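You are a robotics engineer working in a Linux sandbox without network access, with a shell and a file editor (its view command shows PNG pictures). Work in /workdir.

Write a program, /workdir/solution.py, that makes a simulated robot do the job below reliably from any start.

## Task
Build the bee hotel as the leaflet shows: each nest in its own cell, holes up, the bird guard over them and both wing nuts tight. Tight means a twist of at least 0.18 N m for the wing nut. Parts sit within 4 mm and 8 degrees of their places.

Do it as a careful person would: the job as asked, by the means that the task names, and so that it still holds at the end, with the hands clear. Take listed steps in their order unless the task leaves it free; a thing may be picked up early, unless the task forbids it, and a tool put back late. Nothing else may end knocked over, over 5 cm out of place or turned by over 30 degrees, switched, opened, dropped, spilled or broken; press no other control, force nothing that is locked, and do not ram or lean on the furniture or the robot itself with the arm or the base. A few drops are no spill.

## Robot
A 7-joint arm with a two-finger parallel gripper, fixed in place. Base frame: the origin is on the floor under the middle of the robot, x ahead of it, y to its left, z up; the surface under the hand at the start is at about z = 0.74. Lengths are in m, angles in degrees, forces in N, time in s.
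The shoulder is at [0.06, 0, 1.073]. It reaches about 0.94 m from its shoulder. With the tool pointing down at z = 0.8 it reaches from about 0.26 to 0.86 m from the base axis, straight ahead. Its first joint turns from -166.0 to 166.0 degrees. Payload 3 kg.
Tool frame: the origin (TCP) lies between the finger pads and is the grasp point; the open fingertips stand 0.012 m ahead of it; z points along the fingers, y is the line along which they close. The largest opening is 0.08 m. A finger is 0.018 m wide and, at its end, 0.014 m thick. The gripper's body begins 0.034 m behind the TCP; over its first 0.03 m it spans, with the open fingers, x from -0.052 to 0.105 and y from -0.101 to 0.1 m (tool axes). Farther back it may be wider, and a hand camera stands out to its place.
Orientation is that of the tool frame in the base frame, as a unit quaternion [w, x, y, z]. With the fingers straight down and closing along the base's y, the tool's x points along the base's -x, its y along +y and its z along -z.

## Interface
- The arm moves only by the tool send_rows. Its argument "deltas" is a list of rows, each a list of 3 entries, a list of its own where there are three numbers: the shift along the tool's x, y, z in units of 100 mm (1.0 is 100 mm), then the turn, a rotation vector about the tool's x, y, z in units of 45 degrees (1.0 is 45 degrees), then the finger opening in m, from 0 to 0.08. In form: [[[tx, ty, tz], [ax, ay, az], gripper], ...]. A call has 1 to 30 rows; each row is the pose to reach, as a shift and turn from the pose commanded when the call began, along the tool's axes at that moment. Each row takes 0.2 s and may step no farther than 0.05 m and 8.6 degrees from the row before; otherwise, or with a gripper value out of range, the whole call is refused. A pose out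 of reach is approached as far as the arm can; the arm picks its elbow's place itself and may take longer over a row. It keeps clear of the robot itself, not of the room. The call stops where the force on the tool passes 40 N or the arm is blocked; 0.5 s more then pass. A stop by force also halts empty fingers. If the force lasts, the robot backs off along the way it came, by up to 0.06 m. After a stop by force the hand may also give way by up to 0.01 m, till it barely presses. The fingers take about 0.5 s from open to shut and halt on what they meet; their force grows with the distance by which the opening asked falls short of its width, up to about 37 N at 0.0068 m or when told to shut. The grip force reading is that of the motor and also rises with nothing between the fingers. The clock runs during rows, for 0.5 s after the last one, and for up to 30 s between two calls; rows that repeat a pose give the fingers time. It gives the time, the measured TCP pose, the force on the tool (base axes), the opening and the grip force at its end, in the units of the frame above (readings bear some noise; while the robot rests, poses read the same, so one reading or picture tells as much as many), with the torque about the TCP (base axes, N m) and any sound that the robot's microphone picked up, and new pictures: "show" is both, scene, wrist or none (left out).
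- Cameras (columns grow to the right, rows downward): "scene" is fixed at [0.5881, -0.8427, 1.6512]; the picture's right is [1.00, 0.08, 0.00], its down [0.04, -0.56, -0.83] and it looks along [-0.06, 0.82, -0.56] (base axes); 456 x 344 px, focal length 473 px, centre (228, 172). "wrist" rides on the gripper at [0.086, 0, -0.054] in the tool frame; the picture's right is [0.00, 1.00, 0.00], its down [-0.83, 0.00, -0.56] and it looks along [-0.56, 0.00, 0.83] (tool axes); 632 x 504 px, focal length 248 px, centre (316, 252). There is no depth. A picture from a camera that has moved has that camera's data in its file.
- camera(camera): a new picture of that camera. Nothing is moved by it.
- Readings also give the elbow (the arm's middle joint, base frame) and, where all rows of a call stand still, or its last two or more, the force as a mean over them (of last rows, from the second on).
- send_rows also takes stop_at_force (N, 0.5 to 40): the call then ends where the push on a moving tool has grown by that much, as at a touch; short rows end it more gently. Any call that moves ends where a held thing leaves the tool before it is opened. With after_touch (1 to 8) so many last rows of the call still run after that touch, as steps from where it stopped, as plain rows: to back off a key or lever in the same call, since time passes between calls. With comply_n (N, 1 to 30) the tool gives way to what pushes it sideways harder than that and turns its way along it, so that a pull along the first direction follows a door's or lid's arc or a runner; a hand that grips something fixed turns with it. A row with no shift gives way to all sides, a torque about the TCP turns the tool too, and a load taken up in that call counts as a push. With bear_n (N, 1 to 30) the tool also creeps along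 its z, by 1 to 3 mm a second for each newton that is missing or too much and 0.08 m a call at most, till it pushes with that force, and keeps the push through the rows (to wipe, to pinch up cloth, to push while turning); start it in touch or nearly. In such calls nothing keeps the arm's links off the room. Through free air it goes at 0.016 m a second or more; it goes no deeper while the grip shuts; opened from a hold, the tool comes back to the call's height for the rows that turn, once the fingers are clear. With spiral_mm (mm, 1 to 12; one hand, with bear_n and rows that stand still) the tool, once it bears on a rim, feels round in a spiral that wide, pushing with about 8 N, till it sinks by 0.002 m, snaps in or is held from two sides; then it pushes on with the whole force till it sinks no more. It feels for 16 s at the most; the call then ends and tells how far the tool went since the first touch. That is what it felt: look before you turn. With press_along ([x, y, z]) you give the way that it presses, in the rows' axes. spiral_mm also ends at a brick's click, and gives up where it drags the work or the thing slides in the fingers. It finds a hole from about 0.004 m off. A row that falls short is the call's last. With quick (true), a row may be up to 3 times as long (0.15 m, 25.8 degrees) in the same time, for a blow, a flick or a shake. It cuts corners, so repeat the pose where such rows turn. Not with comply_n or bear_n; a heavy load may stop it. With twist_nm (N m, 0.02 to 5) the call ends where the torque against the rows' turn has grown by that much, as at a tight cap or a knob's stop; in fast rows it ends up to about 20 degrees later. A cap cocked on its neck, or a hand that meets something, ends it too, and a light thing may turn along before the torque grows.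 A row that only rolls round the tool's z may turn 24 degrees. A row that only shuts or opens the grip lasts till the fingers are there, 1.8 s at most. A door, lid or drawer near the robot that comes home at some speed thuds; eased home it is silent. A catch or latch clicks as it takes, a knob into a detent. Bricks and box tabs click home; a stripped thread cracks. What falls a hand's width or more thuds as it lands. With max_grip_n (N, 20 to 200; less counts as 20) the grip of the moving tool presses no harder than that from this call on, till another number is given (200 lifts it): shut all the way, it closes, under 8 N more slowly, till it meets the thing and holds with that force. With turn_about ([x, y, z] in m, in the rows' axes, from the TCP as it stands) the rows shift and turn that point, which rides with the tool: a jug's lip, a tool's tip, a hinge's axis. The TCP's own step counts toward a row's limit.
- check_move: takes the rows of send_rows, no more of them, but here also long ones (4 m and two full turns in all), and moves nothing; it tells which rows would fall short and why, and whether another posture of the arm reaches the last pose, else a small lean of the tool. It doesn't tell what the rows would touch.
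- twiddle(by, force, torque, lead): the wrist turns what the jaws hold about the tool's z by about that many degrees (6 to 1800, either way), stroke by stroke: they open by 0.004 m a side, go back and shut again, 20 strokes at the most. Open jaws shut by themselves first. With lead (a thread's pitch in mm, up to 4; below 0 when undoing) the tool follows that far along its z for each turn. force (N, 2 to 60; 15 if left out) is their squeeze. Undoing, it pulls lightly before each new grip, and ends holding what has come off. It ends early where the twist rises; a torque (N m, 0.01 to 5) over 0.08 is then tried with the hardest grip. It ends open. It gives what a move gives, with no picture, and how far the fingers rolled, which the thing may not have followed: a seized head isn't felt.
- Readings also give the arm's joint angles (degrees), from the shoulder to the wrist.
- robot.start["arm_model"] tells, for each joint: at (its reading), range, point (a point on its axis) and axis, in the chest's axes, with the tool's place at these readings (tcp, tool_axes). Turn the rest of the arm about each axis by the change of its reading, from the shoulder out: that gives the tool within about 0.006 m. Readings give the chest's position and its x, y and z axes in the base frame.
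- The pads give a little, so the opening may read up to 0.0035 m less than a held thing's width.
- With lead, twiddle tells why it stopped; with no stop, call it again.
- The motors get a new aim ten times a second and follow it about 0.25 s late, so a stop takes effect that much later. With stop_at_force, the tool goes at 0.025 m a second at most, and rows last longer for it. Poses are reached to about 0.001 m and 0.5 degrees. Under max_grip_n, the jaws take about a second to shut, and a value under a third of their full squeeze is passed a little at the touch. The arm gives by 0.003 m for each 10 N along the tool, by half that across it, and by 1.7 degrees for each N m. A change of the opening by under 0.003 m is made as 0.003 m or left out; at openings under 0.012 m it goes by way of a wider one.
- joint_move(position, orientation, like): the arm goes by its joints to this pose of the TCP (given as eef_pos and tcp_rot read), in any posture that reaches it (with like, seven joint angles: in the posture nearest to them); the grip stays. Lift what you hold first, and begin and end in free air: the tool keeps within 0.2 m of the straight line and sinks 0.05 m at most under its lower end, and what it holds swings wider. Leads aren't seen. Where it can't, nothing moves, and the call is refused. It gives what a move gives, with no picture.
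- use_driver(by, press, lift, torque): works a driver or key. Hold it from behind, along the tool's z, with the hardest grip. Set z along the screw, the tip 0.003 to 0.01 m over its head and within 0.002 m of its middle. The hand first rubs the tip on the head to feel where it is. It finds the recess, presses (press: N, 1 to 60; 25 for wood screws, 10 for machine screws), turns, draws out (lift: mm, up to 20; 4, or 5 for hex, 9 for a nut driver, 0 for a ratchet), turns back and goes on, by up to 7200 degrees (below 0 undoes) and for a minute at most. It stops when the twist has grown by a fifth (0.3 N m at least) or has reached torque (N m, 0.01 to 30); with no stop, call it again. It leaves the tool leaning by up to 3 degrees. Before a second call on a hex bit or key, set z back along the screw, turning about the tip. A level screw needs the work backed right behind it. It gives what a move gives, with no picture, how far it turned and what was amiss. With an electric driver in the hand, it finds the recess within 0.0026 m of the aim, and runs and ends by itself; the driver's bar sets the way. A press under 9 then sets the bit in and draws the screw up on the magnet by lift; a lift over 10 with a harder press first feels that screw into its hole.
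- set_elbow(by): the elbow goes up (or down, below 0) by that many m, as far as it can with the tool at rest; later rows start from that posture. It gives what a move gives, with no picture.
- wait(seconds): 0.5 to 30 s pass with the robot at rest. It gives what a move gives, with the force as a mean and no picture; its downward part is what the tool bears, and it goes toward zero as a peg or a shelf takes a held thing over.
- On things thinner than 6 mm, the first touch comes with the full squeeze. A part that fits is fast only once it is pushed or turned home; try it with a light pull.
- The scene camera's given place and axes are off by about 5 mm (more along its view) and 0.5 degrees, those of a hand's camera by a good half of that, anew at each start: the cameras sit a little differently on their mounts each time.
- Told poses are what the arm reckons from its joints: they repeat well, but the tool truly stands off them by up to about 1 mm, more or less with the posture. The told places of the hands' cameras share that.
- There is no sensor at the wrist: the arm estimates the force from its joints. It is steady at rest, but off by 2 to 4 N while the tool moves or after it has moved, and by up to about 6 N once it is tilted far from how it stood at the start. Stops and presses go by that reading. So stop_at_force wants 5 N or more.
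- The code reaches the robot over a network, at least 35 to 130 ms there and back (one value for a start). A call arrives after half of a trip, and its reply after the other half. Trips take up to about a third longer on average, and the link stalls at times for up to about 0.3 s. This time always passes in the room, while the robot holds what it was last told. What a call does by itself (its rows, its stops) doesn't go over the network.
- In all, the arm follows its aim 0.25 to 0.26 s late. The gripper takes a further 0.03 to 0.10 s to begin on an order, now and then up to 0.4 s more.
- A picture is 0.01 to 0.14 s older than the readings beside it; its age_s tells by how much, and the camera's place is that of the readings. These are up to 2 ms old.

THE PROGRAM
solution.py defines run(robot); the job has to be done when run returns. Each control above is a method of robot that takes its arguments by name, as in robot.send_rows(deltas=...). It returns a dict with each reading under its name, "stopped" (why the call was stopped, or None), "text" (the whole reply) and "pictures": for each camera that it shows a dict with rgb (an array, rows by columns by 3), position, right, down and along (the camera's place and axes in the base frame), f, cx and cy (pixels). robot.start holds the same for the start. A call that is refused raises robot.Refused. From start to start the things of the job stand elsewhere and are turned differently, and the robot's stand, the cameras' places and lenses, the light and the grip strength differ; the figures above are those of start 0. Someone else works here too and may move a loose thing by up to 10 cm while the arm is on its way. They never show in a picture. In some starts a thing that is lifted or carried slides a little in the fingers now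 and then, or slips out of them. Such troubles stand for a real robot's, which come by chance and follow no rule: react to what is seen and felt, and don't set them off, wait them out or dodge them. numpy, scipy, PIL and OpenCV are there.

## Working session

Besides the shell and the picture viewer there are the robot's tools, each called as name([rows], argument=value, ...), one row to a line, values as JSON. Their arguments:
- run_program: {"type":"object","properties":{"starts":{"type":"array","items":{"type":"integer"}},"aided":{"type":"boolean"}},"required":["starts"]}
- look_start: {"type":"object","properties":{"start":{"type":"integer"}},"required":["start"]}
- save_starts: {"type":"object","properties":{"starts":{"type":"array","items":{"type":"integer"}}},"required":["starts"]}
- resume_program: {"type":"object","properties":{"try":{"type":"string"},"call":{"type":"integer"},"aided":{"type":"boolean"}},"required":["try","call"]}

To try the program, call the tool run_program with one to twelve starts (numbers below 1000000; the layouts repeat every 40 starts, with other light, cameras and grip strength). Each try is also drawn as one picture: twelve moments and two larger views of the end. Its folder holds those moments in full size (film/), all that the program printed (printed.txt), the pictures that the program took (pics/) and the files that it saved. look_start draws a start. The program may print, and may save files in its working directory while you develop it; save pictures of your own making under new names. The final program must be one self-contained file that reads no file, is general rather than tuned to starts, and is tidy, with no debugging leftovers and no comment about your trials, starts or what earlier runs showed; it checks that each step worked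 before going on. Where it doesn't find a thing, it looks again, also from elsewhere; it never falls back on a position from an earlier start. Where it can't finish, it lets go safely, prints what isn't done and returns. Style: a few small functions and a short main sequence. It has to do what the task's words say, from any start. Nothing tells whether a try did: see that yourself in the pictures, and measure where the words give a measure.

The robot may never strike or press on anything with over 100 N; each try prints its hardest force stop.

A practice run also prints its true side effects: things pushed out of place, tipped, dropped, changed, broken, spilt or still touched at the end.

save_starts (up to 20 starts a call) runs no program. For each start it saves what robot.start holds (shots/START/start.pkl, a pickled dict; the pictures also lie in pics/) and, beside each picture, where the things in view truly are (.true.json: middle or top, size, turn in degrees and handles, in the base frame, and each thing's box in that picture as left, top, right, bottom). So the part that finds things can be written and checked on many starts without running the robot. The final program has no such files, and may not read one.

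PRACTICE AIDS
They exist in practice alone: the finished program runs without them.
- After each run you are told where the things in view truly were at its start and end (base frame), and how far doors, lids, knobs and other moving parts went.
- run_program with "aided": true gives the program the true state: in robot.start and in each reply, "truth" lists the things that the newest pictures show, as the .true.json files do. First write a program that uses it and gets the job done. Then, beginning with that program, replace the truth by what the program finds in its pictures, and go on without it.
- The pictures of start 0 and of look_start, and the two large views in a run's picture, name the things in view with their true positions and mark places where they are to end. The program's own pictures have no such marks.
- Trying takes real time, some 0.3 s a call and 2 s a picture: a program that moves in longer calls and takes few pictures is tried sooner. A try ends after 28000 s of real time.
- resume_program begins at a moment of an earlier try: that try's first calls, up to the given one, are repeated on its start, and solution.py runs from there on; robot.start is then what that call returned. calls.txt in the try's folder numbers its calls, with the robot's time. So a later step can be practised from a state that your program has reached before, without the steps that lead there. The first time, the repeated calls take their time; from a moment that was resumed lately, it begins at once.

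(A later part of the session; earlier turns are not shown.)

run_program(starts=[4,11,14,21], aided=true)

```text
start 4: the program ran to its end; ended at 284 s after 142 calls; force stops 0; side effects: hotel long on the floor; picture: runs/027_start4/film.png
truly, at the start (base frame, m): bee hotel case middle [0.66, 0.111, 0.814], turned 1.0 degrees; long divider middle [0.597, -0.16, 0.79], turned -90.0 degrees; short divider middle [0.535, -0.132, 0.79], turned -90.0 degrees; spacer middle [0.443, -0.206, 0.759], turned -160.0 degrees; short divider middle [0.477, -0.132, 0.79], turned -90.0 degrees; spacer middle [0.419, -0.305, 0.759], turned -31.0 degrees; pale nest block middle [0.781, 0.443, 0.785], turned -112.0 degrees; reed bundle middle [0.514, 0.579, 0.785], turned 58.0 degrees; red nest block middle [0.614, 0.466, 0.785], turned 111.0 degrees; grey nest block middle [0.559, 0.375, 0.785], turned -86.0 degrees; brown nest block middle [0.692, 0.348, 0.785], turned 0.0 degrees; reed bundle middle [0.565, 0.292, 0.785], turned -110.0 degrees; nest log middle [0.74, 0.578, 0.785], turned 79.0 degrees; bird guard middle [0.803, -0.17, 0.748], turned -95.0 degrees; wing nut middle [0.535, -0.288, 0.772], turned -90.0 degrees; wing nut middle [0.477, -0.288, 0.772], turned -90.0 degrees
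truly, at the end (base frame, m): bee hotel case middle [0.66, 0.111, 0.814], turned 1.0 degrees; short divider middle [0.466, 0.206, 0.775], turned -92.0 degrees; spacer middle [0.443, -0.206, 0.759], turned -160.0 degrees; short divider middle [0.561, -0.41, 0.775], turned -173.0 degrees; spacer middle [0.419, -0.305, 0.759], turned -31.0 degrees; pale nest block middle [0.781, 0.443, 0.785], turned -112.0 degrees; reed bundle middle [0.514, 0.579, 0.785], turned 58.0 degrees; red nest block middle [0.614, 0.466, 0.785], turned 111.0 degrees; grey nest block middle [0.559, 0.375, 0.785], turned -86.0 degrees; brown nest block middle [0.692, 0.348, 0.785], turned 0.0 degrees; reed bundle middle [0.565, 0.292, 0.785], turned -110.0 degrees; nest log middle [0.74, 0.578, 0.785], turned 79.0 degrees; bird guard middle [0.723, -0.093, 0.748], turned -90.0 degrees; wing nut middle [0.477, -0.287, 0.772], turned -86.0 degrees; divider board middle [0.535, -0.19, 0.754], turned -90.0 degrees; leaflet middle [0.931, 0.173, 0.873], turned -95.0 degrees

start 11: the program ran to its end; ended at 320 s after 153 calls; force stops 0; side effects: none; picture: runs/027_start11/film.png
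truly, at the start (base frame, m): bee hotel case middle [0.51, 0.028, 0.814], turned 19.0 degrees; long divider middle [0.484, -0.256, 0.79], turned -92.0 degrees; short divider middle [0.423, -0.225, 0.79], turned -92.0 degrees; spacer middle [0.594, -0.182, 0.762], turned 69.0 degrees; short divider middle [0.365, -0.223, 0.79], turned -92.0 degrees; spacer middle [0.667, -0.15, 0.762], turned 140.0 degrees; pale nest block middle [0.64, 0.21, 0.785], turned -4.0 degrees; reed bundle middle [0.733, 0.37, 0.785], turned -174.0 degrees; red nest block middle [0.54, 0.419, 0.785], turned 111.0 degrees; grey nest block middle [0.504, 0.283, 0.785], turned 143.0 degrees; brown nest block middle [0.617, 0.294, 0.785], turned -180.0 degrees; reed bundle middle [0.394, 0.261, 0.785], turned -17.0 degrees; nest log middle [0.355, 0.44, 0.785], turned -104.0 degrees; bird guard middle [0.621, -0.226, 0.748], turned -92.0 degrees; wing nut middle [0.416, -0.381, 0.772], turned -92.0 degrees; wing nut middle [0.358, -0.378, 0.772], turned -92.0 degrees
truly, at the end (base frame, m): bee hotel case middle [0.51, 0.028, 0.814], turned 19.0 degrees; long divider middle [0.663, 0.105, 0.795], turned -147.0 degrees; short divider middle [0.381, 0.525, 0.743], turned -66.0 degrees; spacer middle [0.617, -0.307, 0.756], turned 73.0 degrees; short divider middle [0.438, 0.59, 0.743], turned -75.0 degrees; spacer middle [0.675, -0.269, 0.75], turned -157.0 degrees; pale nest block middle [0.64, 0.21, 0.785], turned -4.0 degrees; reed bundle middle [0.733, 0.37, 0.785], turned -174.0 degrees; red nest block middle [0.54, 0.419, 0.785], turned 111.0 degrees; grey nest block middle [0.504, 0.283, 0.785], turned 143.0 degrees; brown nest block middle [0.617, 0.294, 0.785], turned -180.0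 degrees; reed bundle middle [0.394, 0.261, 0.785], turned -17.0 degrees; nest log middle [0.355, 0.44, 0.785], turned -104.0 degrees; bird guard middle [0.651, -0.317, 0.748], turned -65.0 degrees; wing nut middle [0.434, -0.556, 0.751], turned 168.0 degrees; wing nut middle [0.358, -0.378, 0.772], turned -88.0 degrees

start 14: the program ran to its end; ended at 254 s after 136 calls; force stops 0; side effects: none; picture: runs/027_start14/film.png
truly, at the start (base frame, m): bee hotel case middle [0.434, 0.068, 0.814], turned -6.0 degrees; long divider middle [0.492, -0.253, 0.79], turned -88.0 degrees; short divider middle [0.429, -0.228, 0.79], turned -88.0 degrees; spacer middle [0.712, -0.286, 0.762], turned 154.0 degrees; short divider middle [0.371, -0.23, 0.79], turned -88.0 degrees; spacer middle [0.626, -0.328, 0.762], turned 40.0 degrees; pale nest block middle [0.443, 0.298, 0.785], turned -72.0 degrees; reed bundle middle [0.558, 0.486, 0.785], turned -5.0 degrees; red nest block middle [0.648, 0.054, 0.785], turned 164.0 degrees; grey nest block middle [0.662, 0.178, 0.785], turned 75.0 degrees; brown nest block middle [0.471, 0.54, 0.785], turned -81.0 degrees; reed bundle middle [0.668, 0.31, 0.785], turned -157.0 degrees; nest log middle [0.365, 0.506, 0.785], turned 42.0 degrees; bird guard middle [0.661, -0.251, 0.748], turned -87.0 degrees; wing nut middle [0.435, -0.384, 0.772], turned -88.0 degrees; wing nut middle [0.377, -0.386, 0.772], turned -88.0 degrees
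truly, at the end (base frame, m): bee hotel case middle [0.434, 0.068, 0.814], turned -6.0 degrees; long divider middle [0.551, 0.318, 0.775], turned -89.0 degrees; short divider middle [0.614, -0.063, 0.775], turned -129.0 degrees; spacer middle [0.708, -0.23, 0.75], turned 111.0 degrees; short divider middle [0.449, -0.558, 0.775], turned 167.0 degrees; spacer middle [0.61, -0.272, 0.75], turned 148.0 degrees; pale nest block middle [0.443, 0.298, 0.785], turned -72.0 degrees; reed bundle middle [0.558, 0.486, 0.785], turned -5.0 degrees; red nest block middle [0.648, 0.054, 0.785], turned 164.0 degrees; grey nest block middle [0.662, 0.178, 0.785], turned 75.0 degrees; brown nest block middle [0.471, 0.54, 0.785], turned -81.0 degrees; reed bundle middle [0.668, 0.31, 0.785], turned -157.0 degrees; nest log middle [0.365, 0.506, 0.785], turned 42.0 degrees; bird guard middle [0.693, -0.181, 0.748], turned -96.0 degrees; wing nut middle [0.434, -0.383, 0.772], turned -85.0 degrees; wing nut middle [0.451, -0.472, 0.748], turned 173.0 degrees

start 21: the program ran to its end; ended at 309 s after 148 calls; force stops 0; side effects: hotel short0 on the floor; picture: runs/027_start21/film.png
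truly, at the start (base frame, m): bee hotel case middle [0.569, -0.002, 0.814], turned -72.0 degrees; long divider middle [0.483, -0.258, 0.79], turned -89.0 degrees; short divider middle [0.421, -0.231, 0.79], turned -89.0 degrees; spacer middle [0.539, -0.418, 0.759], turned -61.0 degrees; short divider middle [0.363, -0.233, 0.79], turned -89.0 degrees; spacer middle [0.332, -0.126, 0.759], turned -10.0 degrees; pale nest block middle [0.373, 0.074, 0.785], turned 162.0 degrees; reed bundle middle [0.443, 0.39, 0.785], turned -9.0 degrees; red nest block middle [0.475, 0.224, 0.785], turned -64.0 degrees; grey nest block middle [0.591, 0.437, 0.785], turned -72.0 degrees; brown nest block middle [0.771, 0.281, 0.785], turned 156.0 degrees; reed bundle middle [0.69, 0.185, 0.785], turned -110.0 degrees; nest log middle [0.384, 0.307, 0.785], turned -46.0 degrees; bird guard middle [0.618, -0.257, 0.748], turned -88.0 degrees; wing nut middle [0.425, -0.387, 0.772], turned -89.0 degrees; wing nut middle [0.367, -0.389, 0.772], turned -89.0 degrees
truly, at the end (base frame, m): bee hotel case middle [0.569, -0.002, 0.814], turned -72.0 degrees; long divider middle [0.601, 0.244, 0.775], turned -89.0 degrees; spacer middle [0.539, -0.418, 0.759], turned -61.0 degrees; short divider middle [0.435, 0.591, 0.743], turned -75.0 degrees; spacer middle [0.332, -0.126, 0.759], turned -10.0 degrees; pale nest block middle [0.373, 0.074, 0.785], turned 162.0 degrees; reed bundle middle [0.443, 0.39, 0.785], turned -9.0 degrees; red nest block middle [0.475, 0.224, 0.785], turned -64.0 degrees; grey nest block middle [0.591, 0.437, 0.785], turned -72.0 degrees; brown nest block middle [0.771, 0.281, 0.785], turned 156.0 degrees; reed bundle middle [0.69, 0.185, 0.785], turned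 -110.0 degrees; nest log middle [0.384, 0.307, 0.785], turned -46.0 degrees; bird guard middle [0.676, -0.319, 0.748], turned -98.0 degrees; wing nut middle [0.366, -0.389, 0.772], turned -75.0 degrees; divider board middle [0.422, -0.289, 0.754], turned -89.0 degrees; leaflet middle [0.866, -0.059, 0.873], turned -83.0 degrees
```

```bash
cd /workdir; grep -h LANDED runs/027*/log.txt | cut -c1-130
```

```text
[50] === LANDED wing nut [0.358, -0.378, 0.772] tilt 0 yaw -88.0 dist 4.0 lost False
[74] === LANDED wing nut [0.434, -0.556, 0.751] tilt 0 yaw 168.0 dist 1.0 lost True
[90] === LANDED fail short divider the arm did not arrive (out of reach)
[117] === LANDED short divider [0.438, 0.59, 0.743] tilt 90 yaw -75.0 dist 44.0 lost False
[135] === LANDED long divider [0.663, 0.105, 0.795] tilt 90 yaw -147.0 dist 35.0 lost True
[153] === LANDED bird guard [0.651, -0.317, 0.748] tilt 0 yaw -65.0 dist 3.0 lost False
[46] === LANDED wing nut [0.434, -0.383, 0.772] tilt 0 yaw -85.0 dist 3.0 lost True
[63] === LANDED fail wing nut a part slipped out of the fingers
[83] === LANDED short divider [0.449, -0.558, 0.775] tilt 0 yaw 167.0 dist 15.0 lost False
[100] === LANDED short divider [0.614, -0.063, 0.775] tilt 0 yaw -129.0 dist 16.0 lost False
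[117] === LANDED long divider [0.551, 0.318, 0.775] tilt 0 yaw -89.0 dist 41.0 lost False
[136] === LANDED bird guard [0.693, -0.181, 0.748] tilt 0 yaw -96.0 dist 18.0 lost False
[44] === LANDED wing nut [0.363, -0.391, 0.774] tilt 22 yaw -74.0 dist 7.0 lost False
[68] === LANDED wing nut [0.394, -0.58, 0.751] tilt 0 yaw 157.0 dist 1.0 lost True
[84] === LANDED fail short divider the arm did not arrive (out of reach)
[111] === LANDED short divider [0.435, 0.591, 0.743] tilt 90 yaw -75.0 dist 41.0 lost True
[130] === LANDED long divider [0.601, 0.244, 0.775] tilt 0 yaw -89.0 dist 42.0 lost False
[148] === LANDED bird guard [0.676, -0.319, 0.748] tilt 0 yaw -98.0 dist 25.0 lost False
[45] === LANDED wing nut [0.477, -0.287, 0.772] tilt 0 yaw -86.0 dist 3.0 lost False
[69] === LANDED wing nut [0.508, -0.498, 0.751] tilt 0 yaw -163.0 dist 0.0 lost True
[92] === LANDED short divider [0.466, 0.206, 0.775] tilt 0 yaw -92.0 dist 10.0 lost False
[109] === LANDED short divider [0.561, -0.41, 0.775] tilt 0 yaw -173.0 dist 11.0 lost False
[126] === LANDED long divider [0.033, -0.736, 0.003] tilt 90 yaw -106.0 dist 486.0 lost True
[135] === LANDED fail bird guard there is no clear way for the arm
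```

```bash
cd /workdir && ls && wc -l src/*.py && cat dev/build.sh && cat src/a_geometry.py src/b_arm.py
```

```text
__pycache__
data
dev
pics
runs
shots
solution.py
src
start0
view
   96 src/a_geometry.py
  133 src/b_arm.py
  218 src/c_shapes.py
  141 src/d_vision.py
  113 src/e_parts.py
  102 src/f_search.py
  156 src/g_plan.py
  136 src/h_bench.py
  254 src/i_handle.py
   29 src/j_main.py
 1378 total
#!/bin/bash
# usage: dev/build.sh file...   (default: all of src)
cd /workdir
if [ $# -eq 0 ]; then cat src/*.py > solution.py; else cat "$@" > solution.py; fi
python -m py_compile solution.py && wc -l solution.py
"""Builds the bee hotel of the leaflet with a wrist camera and edge models of its parts.

Lengths are in mm and angles in degrees; poses are 4 x 4 matrices.
"""
from contextlib import suppress
from dataclasses import dataclass
from functools import cached_property, lru_cache
from itertools import product

import cv2
import numpy as np
from scipy.spatial.distance import cdist
from scipy.spatial.transform import Rotation

TABLE = 740.0
UP = np.array([0.0, 0.0, 1.0])


# ---------------------------------------------------------------- geometry

def frame(axes=np.eye(3), origin=(0, 0, 0)):
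    pose = np.eye(4)
    pose[:3, :3], pose[:3, 3] = axes, origin
    return pose


def shift(x=0.0, y=0.0, z=0.0):
    return frame(origin=(x, y, z))


def turn(x=0.0, y=0.0, z=0.0):
    return frame(cv2.Rodrigues(np.radians([x, y, z]))[0])


def nudge(six):
    return shift(*six[:3]) @ turn(*six[3:])


def inverse(pose):
    return frame(pose[:3, :3].T, -pose[:3, :3].T @ pose[:3, 3])


def apply(pose, points):
    return np.asarray(points, float) @ pose[:3, :3].T + pose[:3, 3]


def six_of(pose):
    return np.r_[pose[:3, 3], Rotation.from_matrix(pose[:3, :3]).as_rotvec(degrees=True)]


def norm(vectors):
    return np.linalg.norm(vectors, axis=-1)


def unit(vectors):
    return vectors / (norm(vectors)[..., None] + 1e-12)


def cross(a, b):
    return np.array([a[1] * b[2] - a[2] * b[1], a[2] * b[0] - a[0] * b[2], a[0] * b[1] - a[1] * b[0]])


def bearing(vector):
    return np.degrees(np.arctan2(vector[1], vector[0]))


def heading(degrees):
    return np.array([np.cos(np.radians(degrees)), np.sin(np.radians(degrees)), 0.0])


def wrap(degrees, low=-180.0):
    return (degrees - low) % 360 + low


def angle_about(axis, start, end):
    return np.degrees(np.arctan2(cross(start, end) @ axis, start @ end))


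def spot(pose):
    return pose[:3, 3]


def apart(a, b):
    """The level distance between two poses."""
    return norm(a[:2, 3] - b[:2, 3])


def standing(x, y, z, yaw):
    return shift(x, y, z) @ turn(z=yaw)


def pointing(yaw, pitch=0.0):
    """The hand's axes: fingers down, the camera behind them, and raised by the pitch."""
    return turn(z=yaw) @ turn(y=180) @ turn(y=pitch)


# ---------------------------------------------------------------- the arm

SHOULDER = np.array([60.0, 0.0, 1073.0])
UPPER_ARM, FOREARM = 326.6, 392.8
CAMERA = frame([[0, -0.8266, -0.5629], [1, 0, 0], [0, -0.5629, 0.8266]], (86, 0, -54))
OPEN = 80.0


class Trouble(Exception):
    """A step did not go as planned."""


def posture(hand):
    """The joint angles for a pose of the hand, and the places of knuckle, wrist and elbow."""
    fingers = hand[:3, 2]
    knuckle = spot(hand) - 207 * fingers - SHOULDER
    fore = unit(knuckle * [1, 1, 0])
    for _ in range(6):
        across = unit(fore - (fore @ fingers) * fingers)
        wrist = knuckle - 88 * across
        out, rise = unit(wrist * [1, 1, 0]), np.arcsin(wrist[2] / norm(wrist))
        span = np.clip(norm(wrist), 150, UPPER_ARM + FOREARM - 0.5)
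        upper = rise + np.arccos((UPPER_ARM**2 + span**2 - FOREARM**2) / (2 * UPPER_ARM * span))
        lower = rise - np.arccos((FOREARM**2 + span**2 - UPPER_ARM**2) / (2 * FOREARM * span)) - 0.211
        fore = out * np.cos(lower) + [0, 0, np.sin(lower)]
    joints = [bearing(out), 75.4 - np.degrees(upper), 0.0, np.degrees(upper - lower) + 14.6,
              angle_about(fore, cross(UP, out), unit(cross(fore, fingers))),
              np.degrees(np.arccos(fore @ fingers)), wrap(angle_about(fingers, -across, hand[:3, 0]), -225)]
    elbow = UPPER_ARM * (out * np.cos(upper) + UP * np.sin(upper))
    return np.array(joints), np.array([knuckle, wrist, elbow]) + SHOULDER


def strain(hand):
    """How far a pose lies outside the arm's comfortable range; below 0 it lies inside."""
    joints, links = posture(hand)
    span = norm(links[1] - SHOULDER)
    return max(span - 711, 255 - span, joints[1] - 92, abs(joints[4]) - 120,
               7 - joints[5], joints[5] - 165, joints[6] - 100, -190 - joints[6], abs(polar(hand)[5] - 45) - 150)


def polar(hand):
    """Radius, azimuth and height of the hand about the shoulder, its two leans and its spin."""
    reach = spot(hand) - SHOULDER
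    local = turn(z=-bearing(reach)) @ hand
    lean = unit(cross(local[:3, 2], UP)) * np.degrees(np.arccos(np.clip(-local[2, 2], -1, 1)))
    spin = wrap(bearing(-(turn(*-lean) @ local)[:3, 0]), -135)
    return np.array([norm(reach[:2]), bearing(reach), hand[2, 3], lean[0], lean[1], spin])


def from_polar(radius, azimuth, height, lean_x, lean_y, spin):
    return standing(*SHOULDER[:2], height, azimuth) @ shift(radius) @ turn(lean_x, lean_y) @ pointing(spin)


def route(start, goal, stride=40.0):
    """Poses that swing round the shoulder to the goal and keep the wrist within its range."""
    a, b = polar(start), polar(goal)
    change = b - a
    way = norm([change[0], np.radians(change[1]) * max(a[0], b[0]), change[2]])
    swing = abs(change[1] + change[5]) + norm(change[3:5]) + abs(change[1]) * max(norm(a[3:5]), norm(b[3:5])) / 57
    count = int(max(way / stride, swing / 8, -change[2] / 14)) + 1
    return [from_polar(*(a + change * (k + 1) / count)) for k in range(count)]


def camera_pose(picture):
    axes = Rotation.from_matrix(np.c_[picture["right"], picture["down"], picture["along"]])
    return frame(axes.as_matrix(), 1000 * np.asarray(picture["position"]))


class Arm:
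    """Sends rows and keeps track of the hand's pose, its opening and its camera's mount."""

    def __init__(self, robot):
        self.robot, self.mount, self.aim = robot, CAMERA, OPEN
        self.note(robot.start)
        told = camera_pose(robot.start["pictures"]["wrist"]) @ inverse(CAMERA)
        self.bias = shift(*(spot(self.pose) - spot(told)))

    def note(self, reply, goal=None):
        axes = Rotation.from_quat(np.roll(reply["tcp_rot"], -1)).as_matrix()
        self.reply, self.gap = reply, 1000 * reply["opening"]
        arrived = goal is not None and not reply["stopped"] and "out of reach" not in reply["text"]
        self.pose = goal if arrived else frame(axes, 1000 * np.asarray(reply["eef_pos"]))
        return arrived

    def send(self, poses, **options):
        """Runs through the poses; tells whether the last one was reached."""
        for first in range(0, len(poses), 22):
            batch = poses[first:first + 22]
            steps = [six_of(inverse(self.pose) @ pose) for pose in batch]
            rows = [[list(step[:3] / 100), list(step[3:] / 45), self.aim / 1000] for step in steps]
            if not self.note(self.robot.send_rows(deltas=rows, **options), batch[-1]):
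                if "left the tool" in self.reply["text"]:
                    raise Trouble("a part slipped out of the fingers")
                return False
        return True

    def go(self, *goals):
        """Moves through free air and comes to rest."""
        poses = [self.pose]
        for goal in goals:
            if abs(goal - poses[-1]).max() > 1e-3:
                poses += route(poses[-1], goal) + [goal]
        if not self.send(poses[1:] + poses[-1:]):
            raise Trouble(f"the arm did not arrive ({self.reply['stopped'] or 'out of reach'})")

    def unwind(self, goal):
        """Goes to a pose by the joints, into the posture that the routes are planned for."""
        quaternion = np.roll(Rotation.from_matrix(goal[:3, :3]).as_quat(), 1)
        self.note(self.robot.joint_move(position=list(spot(goal) / 1000), orientation=list(quaternion), like=list(posture(goal)[0])))

    def feel(self, goal, force=8.0, stride=5.0):
        """Moves slowly; tells whether the goal was reached without a touch."""
        return self.send(route(self.pose, goal, stride), stop_at_force=force)

    def roll(self, degrees, sink=0.0, stride=12.0, **options):
        """Turns about the fingers' axis; tells whether the whole turn was made."""
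        shares = np.linspace(0, 1, 2 + int(abs(degrees) / stride))
        return self.send([self.pose @ nudge(share * np.array([0, 0, sink, 0, 0, degrees])) for share in (*shares[1:], 1)], **options)

    def twist_at_rest(self):
        self.note(self.robot.wait(seconds=0.6), self.pose)
        return self.reply["wrist_torque"][2]

    def grip(self, opening):
        self.aim = min(opening, OPEN)
        self.send([self.pose] * 2)

    def look(self):
        picture = self.robot.camera(camera="wrist")["pictures"]["wrist"]
        self.pose = self.bias @ camera_pose(picture) @ inverse(CAMERA)
        return View(picture, self)
```

```bash
cd /workdir && cat src/c_shapes.py src/d_vision.py
```

```text
# ---------------------------------------------------------------- shapes

def circle(x, y, radius, count=16):
    return np.array([[x, y] + radius * heading(a)[:2] for a in np.arange(count) * 360 / count])


def rectangle(x0, x1, y0, y1):
    return np.array([(x0, y0), (x1, y0), (x1, y1), (x0, y1)], float)


def beads(a, b, step, least=2):
    count = max(least, int(norm(np.subtract(b, a)) / step))
    return np.add(a, np.outer((np.arange(count) + 0.5) / count, np.subtract(b, a)))


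class Shape:
    """A thing in its own frame: convex bodies, the edges that show, and points on its skin."""

    def __init__(self, step=5.0, least=2):
        self.step, self.least, self.firsts, self.corners, self.rods, self.bores = step, least, [], [], [], []
        self.planes, self.edges, self.skin = np.zeros((0, 4)), np.zeros((0, 6)), np.zeros((0, 3))
        self.opaque = slice(None)

    def stroke(self, a, b):
        points = beads(a, b, self.step, self.least)
        return np.c_[points, np.tile(unit(np.subtract(b, a)), (len(points), 1))]

    def line(self, *corners):
        self.edges = np.vstack([self.edges, *(self.stroke(a, b) for a, b in zip(corners, corners[1:]))])

    def loop(self, outline, z):
        self.line(*[(x, y, z) for x, y in [*outline, outline[0]]])

    def ring(self, x, y, z, radius):
        out = circle(0, 0, 1, max(8, int(6.3 * radius / self.step)))
        rim = np.c_[[x, y] + radius * out, np.full(len(out), z), -out[:, 1], out[:, 0], np.zeros(len(out))]
        self.edges = np.vstack([self.edges, rim])

    def bore(self, x, y, z, radius):
        self.bores.append((x, y, z, radius))
        self.ring(x, y, z, radius)

    def prism(self, outline, low, high, lined=False):
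        outline = np.array(outline, float)
        sides = np.roll(outline, -1, 0) - outline
        normals = unit(sides[:, ::-1] * [1, -1])
        normals *= np.sign(normals[0] @ (outline[0] - outline.mean(0)))
        walls = np.c_[normals, np.zeros(len(sides)), -(normals * outline).sum(1)]
        self.firsts.append(len(self.planes))
        self.corners.append(np.array([(x, y, z) for x, y in outline for z in (low, high)]))
        self.planes = np.vstack([self.planes, walls, (0, 0, 1, -high), (0, 0, -1, low)])
        rim = np.vstack([outline, *(beads(a, a + side, 5, 0) for a, side in zip(outline, sides))])
        layers = [np.c_[rim, np.full(len(rim), z)] for z in np.linspace(high, low, 2 + int((high - low) / 12))]
        grid = np.mgrid[rim[:, 0].min():rim[:, 0].max():8, rim[:, 1].min():rim[:, 1].max():8].reshape(2, -1).T
        lid = grid[(grid @ normals.T + walls[:, 3]).max(1) < -2]
        self.skin = np.vstack([self.skin, *layers, np.c_[lid, np.full(len(lid), high)]])
        if lined:
            self.loop(outline, low)
            self.loop(outline, high)
            for x, y in outline if high - low > 10 else []:
                self.line((x, y, low), (x, y, high))
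        return self

    def box(self, x0, x1, y0, y1, low, high, lined=False):
        return self.prism(rectangle(x0, x1, y0, y1), low, high, lined)

    def rod(self, x, y, radius, low, high):
        self.rods.append((x, y, radius, low, high))
        return self.prism(circle(x, y, radius), low, high)

    def turned(self, pose):
        self.planes, self.skin = self.planes @ inverse(pose), apply(pose, self.skin)
        self.edges = np.hstack([apply(pose, self.edges[:, :3]), apply(pose, self.edges[:, 3:])])
        self.corners = [apply(pose, corners) for corners in self.corners]
        return self

    @cached_property
    def middle(self):
        return (self.skin.min(0) + self.skin.max(0)) / 2

    def gaps(self, points):
        """How far each point lies outside the shape; below 0 it lies inside."""
        heights = self.planes[:, :3] @ points.T + self.planes[:, 3:]
        return np.min([body.max(0) for body in np.split(heights, self.firsts[1:])], 0)

    def hides(self, points, eye, margin):
        """Which points are out of the eye's sight behind the shape, swollen by the margin."""
        heights = self.planes[:, :3] @ points.T + self.planes[:, 3:] - margin
        slopes = self.planes[:, :3] @ (eye - points).T + 1e-9
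        enter = np.maximum.reduceat(np.where(slopes < 0, -heights / slopes, 0), self.firsts)
        leave = np.minimum.reduceat(np.where(slopes > 0, -heights / slopes, 1), self.firsts)
        return (np.maximum(enter, 0) < np.minimum(leave, 1))[self.opaque].any(0)

    def contour(self, eye):
        """Points and directions of the edges that face the eye."""
        edges = [self.edges]
        for x, y, radius, low, high in self.rods:
            sight = eye[:2] - (x, y)
            for side in (-1, 1) if norm(sight) > radius else ():
                graze = bearing(sight) + side * np.degrees(np.arccos(radius / norm(sight)))
                foot = (x, y, 0) + radius * heading(graze)
                edges.append(self.stroke(foot + low * UP, foot + high * UP))
        edges = np.vstack(edges)
        return edges[~self.hides(edges[:, :3], eye, -0.15)]


def fingers_shape(opening):
    fingers = Shape().box(-21, 21, -102, 102, -60, -34)
    for side in (-1, 1):
        fingers.box(-9, 9, side * opening / 2, side * (opening / 2 + 14), -10, 12)
        fingers.box(-10.5, 10.5, side * (opening / 2 + 6), side * (opening / 2 + 27), -34, -10)
    return fingers


@lru_cache(None)
def hand_shape(opening):
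    hand = fingers_shape(opening).box(-32, 32, -102, 102, -110, -60).box(-50, 50, -50, 50, -270, -105)
    return hand.box(-53, 0, -17, 17, -82, -43).box(0, 75, -7, 7, -100, -62).box(70, 108, -13, 13, -85, -46)


def case_shape():
    case = Shape().box(-96, 96, -67, 59, 0, 12)
    case.line((-96, 57, 82), (-96, -67, 82), (96, -67, 82), (96, 57, 82))
    case.line((-96, 45, 0), (-96, -67, 0), (96, -67, 0), (96, 45, 0))
    case.line((-84, 67, 82), (84, 67, 82))
    for s in (-1, 1):
        case.box(s * 89, s * 96, -67, 59, 0, 82).box(-89, 89, s * 60, s * 67, 0, 82).rod(0, s * 61, 2.8, 82, 147)
        case.ring(0, s * 61, 149, 2.1)
        case.line((s * 96, -67, 0), (s * 96, -67, 82))
        case.prism([(0, 137.8), (s * 110, 60.9), (s * 110, 49.3), (0, 125.8)], 0, 94)
        case.line((0, 137.8, 94), (s * 110, 60.9, 94), (s * 110, 49.3, 94), (0, 125.8, 94))
        case.line((0, 137.8, 0), (s * 110, 60.9, 0), (s * 110, 60.9, 94))
        case.box(-25.7, 25.7, s * 55, s * 60, 12, 82).line((-24, s * 55, 82), (24, s * 55, 82))
        for t in (-1, 1):
            case.box(s * 84, s * 89, t * 3.3, t * 60, 12, 82).box(s * 32.3, s * 84, t * 55, t * 60, 12, 82)
            case.line((s * 84, t * 5, 82), (s * 84, t * 55, 82), (s * 34, t * 55, 82))
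    return case


def divider_shape(length, slots, low, high):
    divider = Shape(5, 6).box(-length / 2, length / 2, -3, 3, *((0, low) if low else (high, 70)))
    ends = [-length / 2, *(slot + side * 3.4 for slot in slots for side in (-1, 1)), length / 2]
    for x0, x1 in zip(ends[::2], ends[1::2]):
        divider.box(x0, x1, -3, 3, low, high)
        divider.loop(rectangle(x0 + 2 * (x0 > ends[0]), x1 - 2 * (x1 < ends[-1]), -3, 3), 70 if low else 0)
    divider.loop(rectangle(ends[0], ends[-1], -3, 3), 0 if low else 70)
    for x, y in product(ends, (-3, 3)):
        divider.line(*[(x, y, z) for z in ((0, 70) if abs(x) == length / 2 else (low, high))])
    return divider


def block_shape(rows, pitch, radius):
    block = Shape(3).box(-25, 25, -25, 25, 0, 90, lined=True)
    for x, y in product((np.arange(rows) - (rows - 1) / 2) * pitch, repeat=2):
        block.bore(x, y, 90, radius)
    return block


def round_shape(radius, height, rings, bores=(), step=3):
    shape = Shape(step).rod(0, 0, radius, 0, height)
    for z, r in rings:
        shape.ring(0, 0, z, r)
    for x, y, r in bores:
        shape.bore(x, y, height, r)
    return shape


def log_shape():
    log = round_shape(25, 90, [(0, 25), (90, 23.3)], [(0, 0, 2.6)])
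    log.bores += [(x, y, 90, 2.6) for x, y in circle(0, 0, 13.5, 6)]
    return log


def spacer_shape():
    spacer = Shape(1.5).rod(0, 0, 6.5, 1.3, 36.7)
    for z, sunk in ((0, 1.3), (38, 36.7)):
        spacer.ring(0, 0, z, 6.5)
        spacer.ring(0, 0, z, 4.45)
        spacer.bore(0, 0, sunk, 3.25)
    return spacer


def guard_shape():
    guard = Shape(4).box(-9, 9, -61, 61, 0, 15.7)
    for s in (-1, 1):
        guard.box(s * 88, s * 96, -67, 67, 0, 4.5).box(-96, 96, s * 59, s * 67, 0, 4.5).rod(0, s * 61, 11, 4.5, 15.7)
        guard.ring(0, s * 61, 15.7, 11)
        guard.bore(0, s * 61, 15.7, 3.3)
        guard.line((s * 9, -54, 15.7), (s * 9, 54, 15.7))
        for x, y in ((96, 67), (88, 59)):
            guard.line((s * 12, -y, 4.5), (s * x, -y, 4.5), (s * x, y, 4.5), (s * 12, y, 4.5))
    guard.opaque = slice(len(guard.firsts))
    return guard.box(-88, 88, -59, 59, 2, 3.5)


def nut_shape():
    nut = round_shape(8.5, 12.3, [(0, 8.5), (12.3, 8.5)], [(0, 0, 3)], step=2)
    for s in (-1, 1):
        nut.box(s * 6, s * 16, -2, 2, 11, 15).box(s * 12, s * 18.5, -2, 2, 12, 22)
        nut.loop(rectangle(s * 12, s * 18.5, -2, 2), 22)
    return nut


def board_shape():
    board = Shape(6).box(-100, 160, -146, 23, 0, 15, lined=True)
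    for x, y, half in ((0, 0, 83), (-28, -62, 54), (-28, -120, 54)):
        for side in (-1, 1):
            board.box(x - half, x + half, y + side * 3.3, y + side * 10, 15, 27.5)
            board.line((x - half, y + side * 10, 27.5), (x + half, y + side * 10, 27.5))
    return board.box(68, 72, -64, -60, 15, 27).box(68, 72, -122, -118, 15, 27)


def leaflet_shape():
    leaflet = Shape(12).box(-214, 214, 0, 306, -4, 0)
    leaflet.loop(rectangle(-214, 214, 0, 306), 0)
    return leaflet.turned(turn(x=60)).box(-214, 214, 7, 50, 0, 10).box(-190, 190, 80, 190, 20, 120)


# ---------------------------------------------------------------- seeing

def sample(image, pixels):
    """The image's values at a grid of (column, row) places."""
    return cv2.remap(image, np.asarray(pixels, np.float32), None, cv2.INTER_LINEAR)


class View:
    """A wrist picture with its edge slopes and its colours relative to the table's."""

    def __init__(self, picture, arm):
        self.arm, self.hand, self.fingers = arm, arm.pose, fingers_shape(arm.gap)
        self.focal, self.centre = picture["f"], np.array([picture["cx"], picture["cy"]]) - 0.5
        self.image = cv2.GaussianBlur(np.asarray(picture["rgb"], np.float32), None, 0.6)
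        self.slopes = [cv2.Scharr(self.image, -1, *order) / 32 for order in ((1, 0), (0, 1))]

    @property
    def camera(self):
        return self.hand @ self.arm.mount

    def pixels(self, seen):
        return seen[..., :2] / np.maximum(seen[..., 2:], 1) * self.focal + self.centre

    @cached_property
    def tint(self):
        """Log brightness, redness and blueness of each pixel, all 0 on the bare table."""
        red, green, blue = np.moveaxis(self.image, 2, 0)
        teal = (green > 1.13 * red) & (blue > 0.95 * red) & (green > 0.92 * blue) & (green > 50)
        table = np.median(self.image[teal], 0) if teal.mean() > 0.01 else np.array([100, 135, 125])
        return np.float32(np.log((self.image + 8) / (table + 8)) @ [[1 / 3, 1, 0], [1 / 3, -1, -1], [1 / 3, 0, 1]])

    @cached_property
    def steepness(self):
        """A weight for each pixel ahead of the fingers that is 1 where it looks straight down."""
        rows, columns = np.indices(self.image.shape[:2])
        rays = unit(np.dstack([columns - self.centre[0], rows - self.centre[1], np.full(rows.shape, self.focal)]))
        return np.float32(np.maximum(-rays @ self.camera[2, :3], 0) ** 8 * (rows < 318))

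    def sight_of(self, point):
        return sample(self.steepness, [[self.pixels(apply(inverse(self.camera), point))]])[0, 0]

    @cached_property
    def ridges(self):
        """For eight directions, how much each pixel looks like an edge across that direction."""
        across, down = self.slopes
        xx, xy, yy = (np.einsum("ijk,ijk->ij", a, b) for a, b in ((across, across), (across, down), (down, down)))
        strength, angle = np.sqrt(xx + yy), np.arctan2(2 * xy, xx - yy)
        strength /= strength + 12
        ridges = [strength * np.maximum(np.cos(angle - k * np.pi / 4), 0) ** 2 for k in range(8)]
        return np.stack([cv2.GaussianBlur(cv2.dilate(ridge, np.ones((2, 2))), None, 0.8) for ridge in ridges])

    def shows(self, points, others):
        """Which points lie in the picture and are hidden neither by the fingers nor by other things."""
        pixels, eye = self.pixels(apply(inverse(self.camera), points)), spot(self.camera)
        keep = (pixels > 4).all(1) & (pixels < (627, 460)).all(1)
        for blocker, place, margin in [(self.fingers, self.hand, 1.0), *((t.shape, t.pose, -0.5) for t in others)]:
            keep[keep] = ~blocker.hides(apply(inverse(place), points[keep]), apply(inverse(place), eye), margin)
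        return keep

    def trace(self, shape, pose, pivot, others):
        """A shape's visible edge points: their pixels, their normals, and how fast the pixels move
        with a nudge of the shape about the pivot and with a nudge of the camera."""
        eye, to_camera = spot(self.camera), inverse(self.camera)
        edges = shape.contour(apply(inverse(pose), eye))
        points, tangents = apply(pose, edges[:, :3]), edges[:, 3:] @ (to_camera @ pose)[:3, :3].T
        keep = self.shows(points, others)
        seen, arms = apply(to_camera, points[keep]), apply(inverse(pivot), points[keep])
        lens = np.zeros((len(seen), 2, 3))
        lens[:, [0, 1], [0, 1]], lens[:, :, 2] = 1, -seen[:, :2] / seen[:, 2:]
        lens *= self.focal / seen[:, 2, None, None]
        normals = unit(np.einsum("nij,nj->ni", lens, tangents[keep]))[:, ::-1] * [1, -1]
        shifts = lens @ (to_camera @ pivot)[:3, :3]
        turns, swings = np.radians(np.cross(arms[:, None], shifts)), np.radians(np.cross(seen[:, None], lens))
        return self.pixels(seen), normals, np.dstack([shifts, turns, -lens, -swings])

    def offsets(self, pixels, normals, reach):
        """How far along each normal the nearest strong edge lies, and how strong it is."""
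        steps = np.arange(-reach - 0.5, reach + 0.6, 0.5)
        across, down = (sample(slope, pixels[:, None] + steps[:, None] * normals[:, None]) for slope in self.slopes)
        slopes = norm(across * normals[:, 0, None, None] + down * normals[:, 1, None, None])
        before, here, after = slopes[:, :-2], slopes[:, 1:-1], slopes[:, 2:]
        peaks = here * (here >= before) * (here > after)
        best = np.arange(len(pixels)), (peaks * np.exp(-(steps[1:-1] / reach) ** 2)).argmax(1)
        bend = np.minimum(before[best] - 2 * here[best] + after[best], -1e-6)
        return steps[1:-1][best[1]] + np.clip(0.25 * (before[best] - after[best]) / bend, -0.5, 0.5), peaks[best]


def coarse_step(traces, slack):
    """The nudge within the slack that lays the most edge points on edges of their direction."""
    dice, best = np.random.default_rng(0), np.zeros(6)
    for spread in (1.0, 0.4, 0.15):
        tries = np.vstack([best, best + dice.uniform(-spread, spread, (int(300 + 1500 * spread), 6)) * slack])
        scores = []
        for view, pixels, normals, rates in traces:
            some = dice.permutation(len(pixels))[:400 // len(traces)]
            places = np.rint(pixels[some, :, None] + rates[some, :, :6] @ tries.T).astype(int)
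            way = np.rint(np.arctan2(normals[some, 1], normals[some, 0]) * 8 / np.pi).astype(int) % 8
            scores.append(view.ridges[way[:, None], places[:, 1].clip(0, 503), places[:, 0].clip(0, 631)])
        best = tries[np.argmax(np.vstack(scores).mean(0) - 0.01 * ((tries / slack) ** 2).sum(1))]
    return best


def fine_step(traces, reach, slack, moved):
    """The robust least-squares nudge onto the nearest edges, and the share of points that it lays on one."""
    rows = np.vstack([np.einsum("ni,nij->nj", normals, rates) for _, _, normals, rates in traces]) * slack
    misses, strengths = np.hstack([view.offsets(pixels, normals, reach) for view, pixels, normals, _ in traces])
    step = np.zeros(12)
    for _ in range(6):
        weights = np.clip(strengths / 12 - 0.15, 0, 1) / (1 + ((misses - rows @ step) / (0.3 * reach)) ** 2)
        step = np.linalg.solve(rows.T * weights @ rows + np.eye(12), rows.T @ (weights * misses) - moved / slack)
    return step * slack, ((abs(misses - rows @ step) < 0.8) & (strengths > 4)).mean()


def fit(shape, pose, views, slack, others=(), pivot=None):
    """Lays a shape's edges on those in the views. The slack bounds its nudge about the pivot, and that
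    of the camera's mount if it has twelve numbers. Gives the pose and the share of edges that were met."""
    pivot = shift(*apply(pose, shape.middle)) if pivot is None else pivot
    reaches = (2.5, 1.5, 1.5) if len(slack) == 6 else (5, 4, 3, 2, 1.5, 1.5)
    slack, moved, share = np.r_[slack, np.zeros(12 - len(slack))] + 1e-6, np.zeros(12), 0.0
    start = inverse(pivot) @ pose
    for reach in (None, *reaches):
        traces = [(view, *view.trace(shape, pose, pivot, others)) for view in views]
        traces = [trace for trace in traces if len(trace[1]) > 11]
        if not traces:
            return pose, 0.0
        if reach:
            step, share = fine_step(traces, reach, slack, moved)
        else:
            step = np.r_[coarse_step(traces, slack[:6]), np.zeros(6)]
        moved += step
        pose = pivot @ nudge(moved[:6]) @ start
        views[0].arm.mount = views[0].arm.mount @ nudge(step[6:])
    return pose, share


def tightest_fit(shape, pose, views, slacks, others, pivot=None):
    """The fit with the first slack, unless a wider one meets clearly more edges."""
    fits = [fit(shape, pose, views, slack, others, pivot) for slack in slacks]
    return max(((pose, share - 0.1 * rank) for rank, (pose, share) in enumerate(fits)), key=lambda entry: entry[1])
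```

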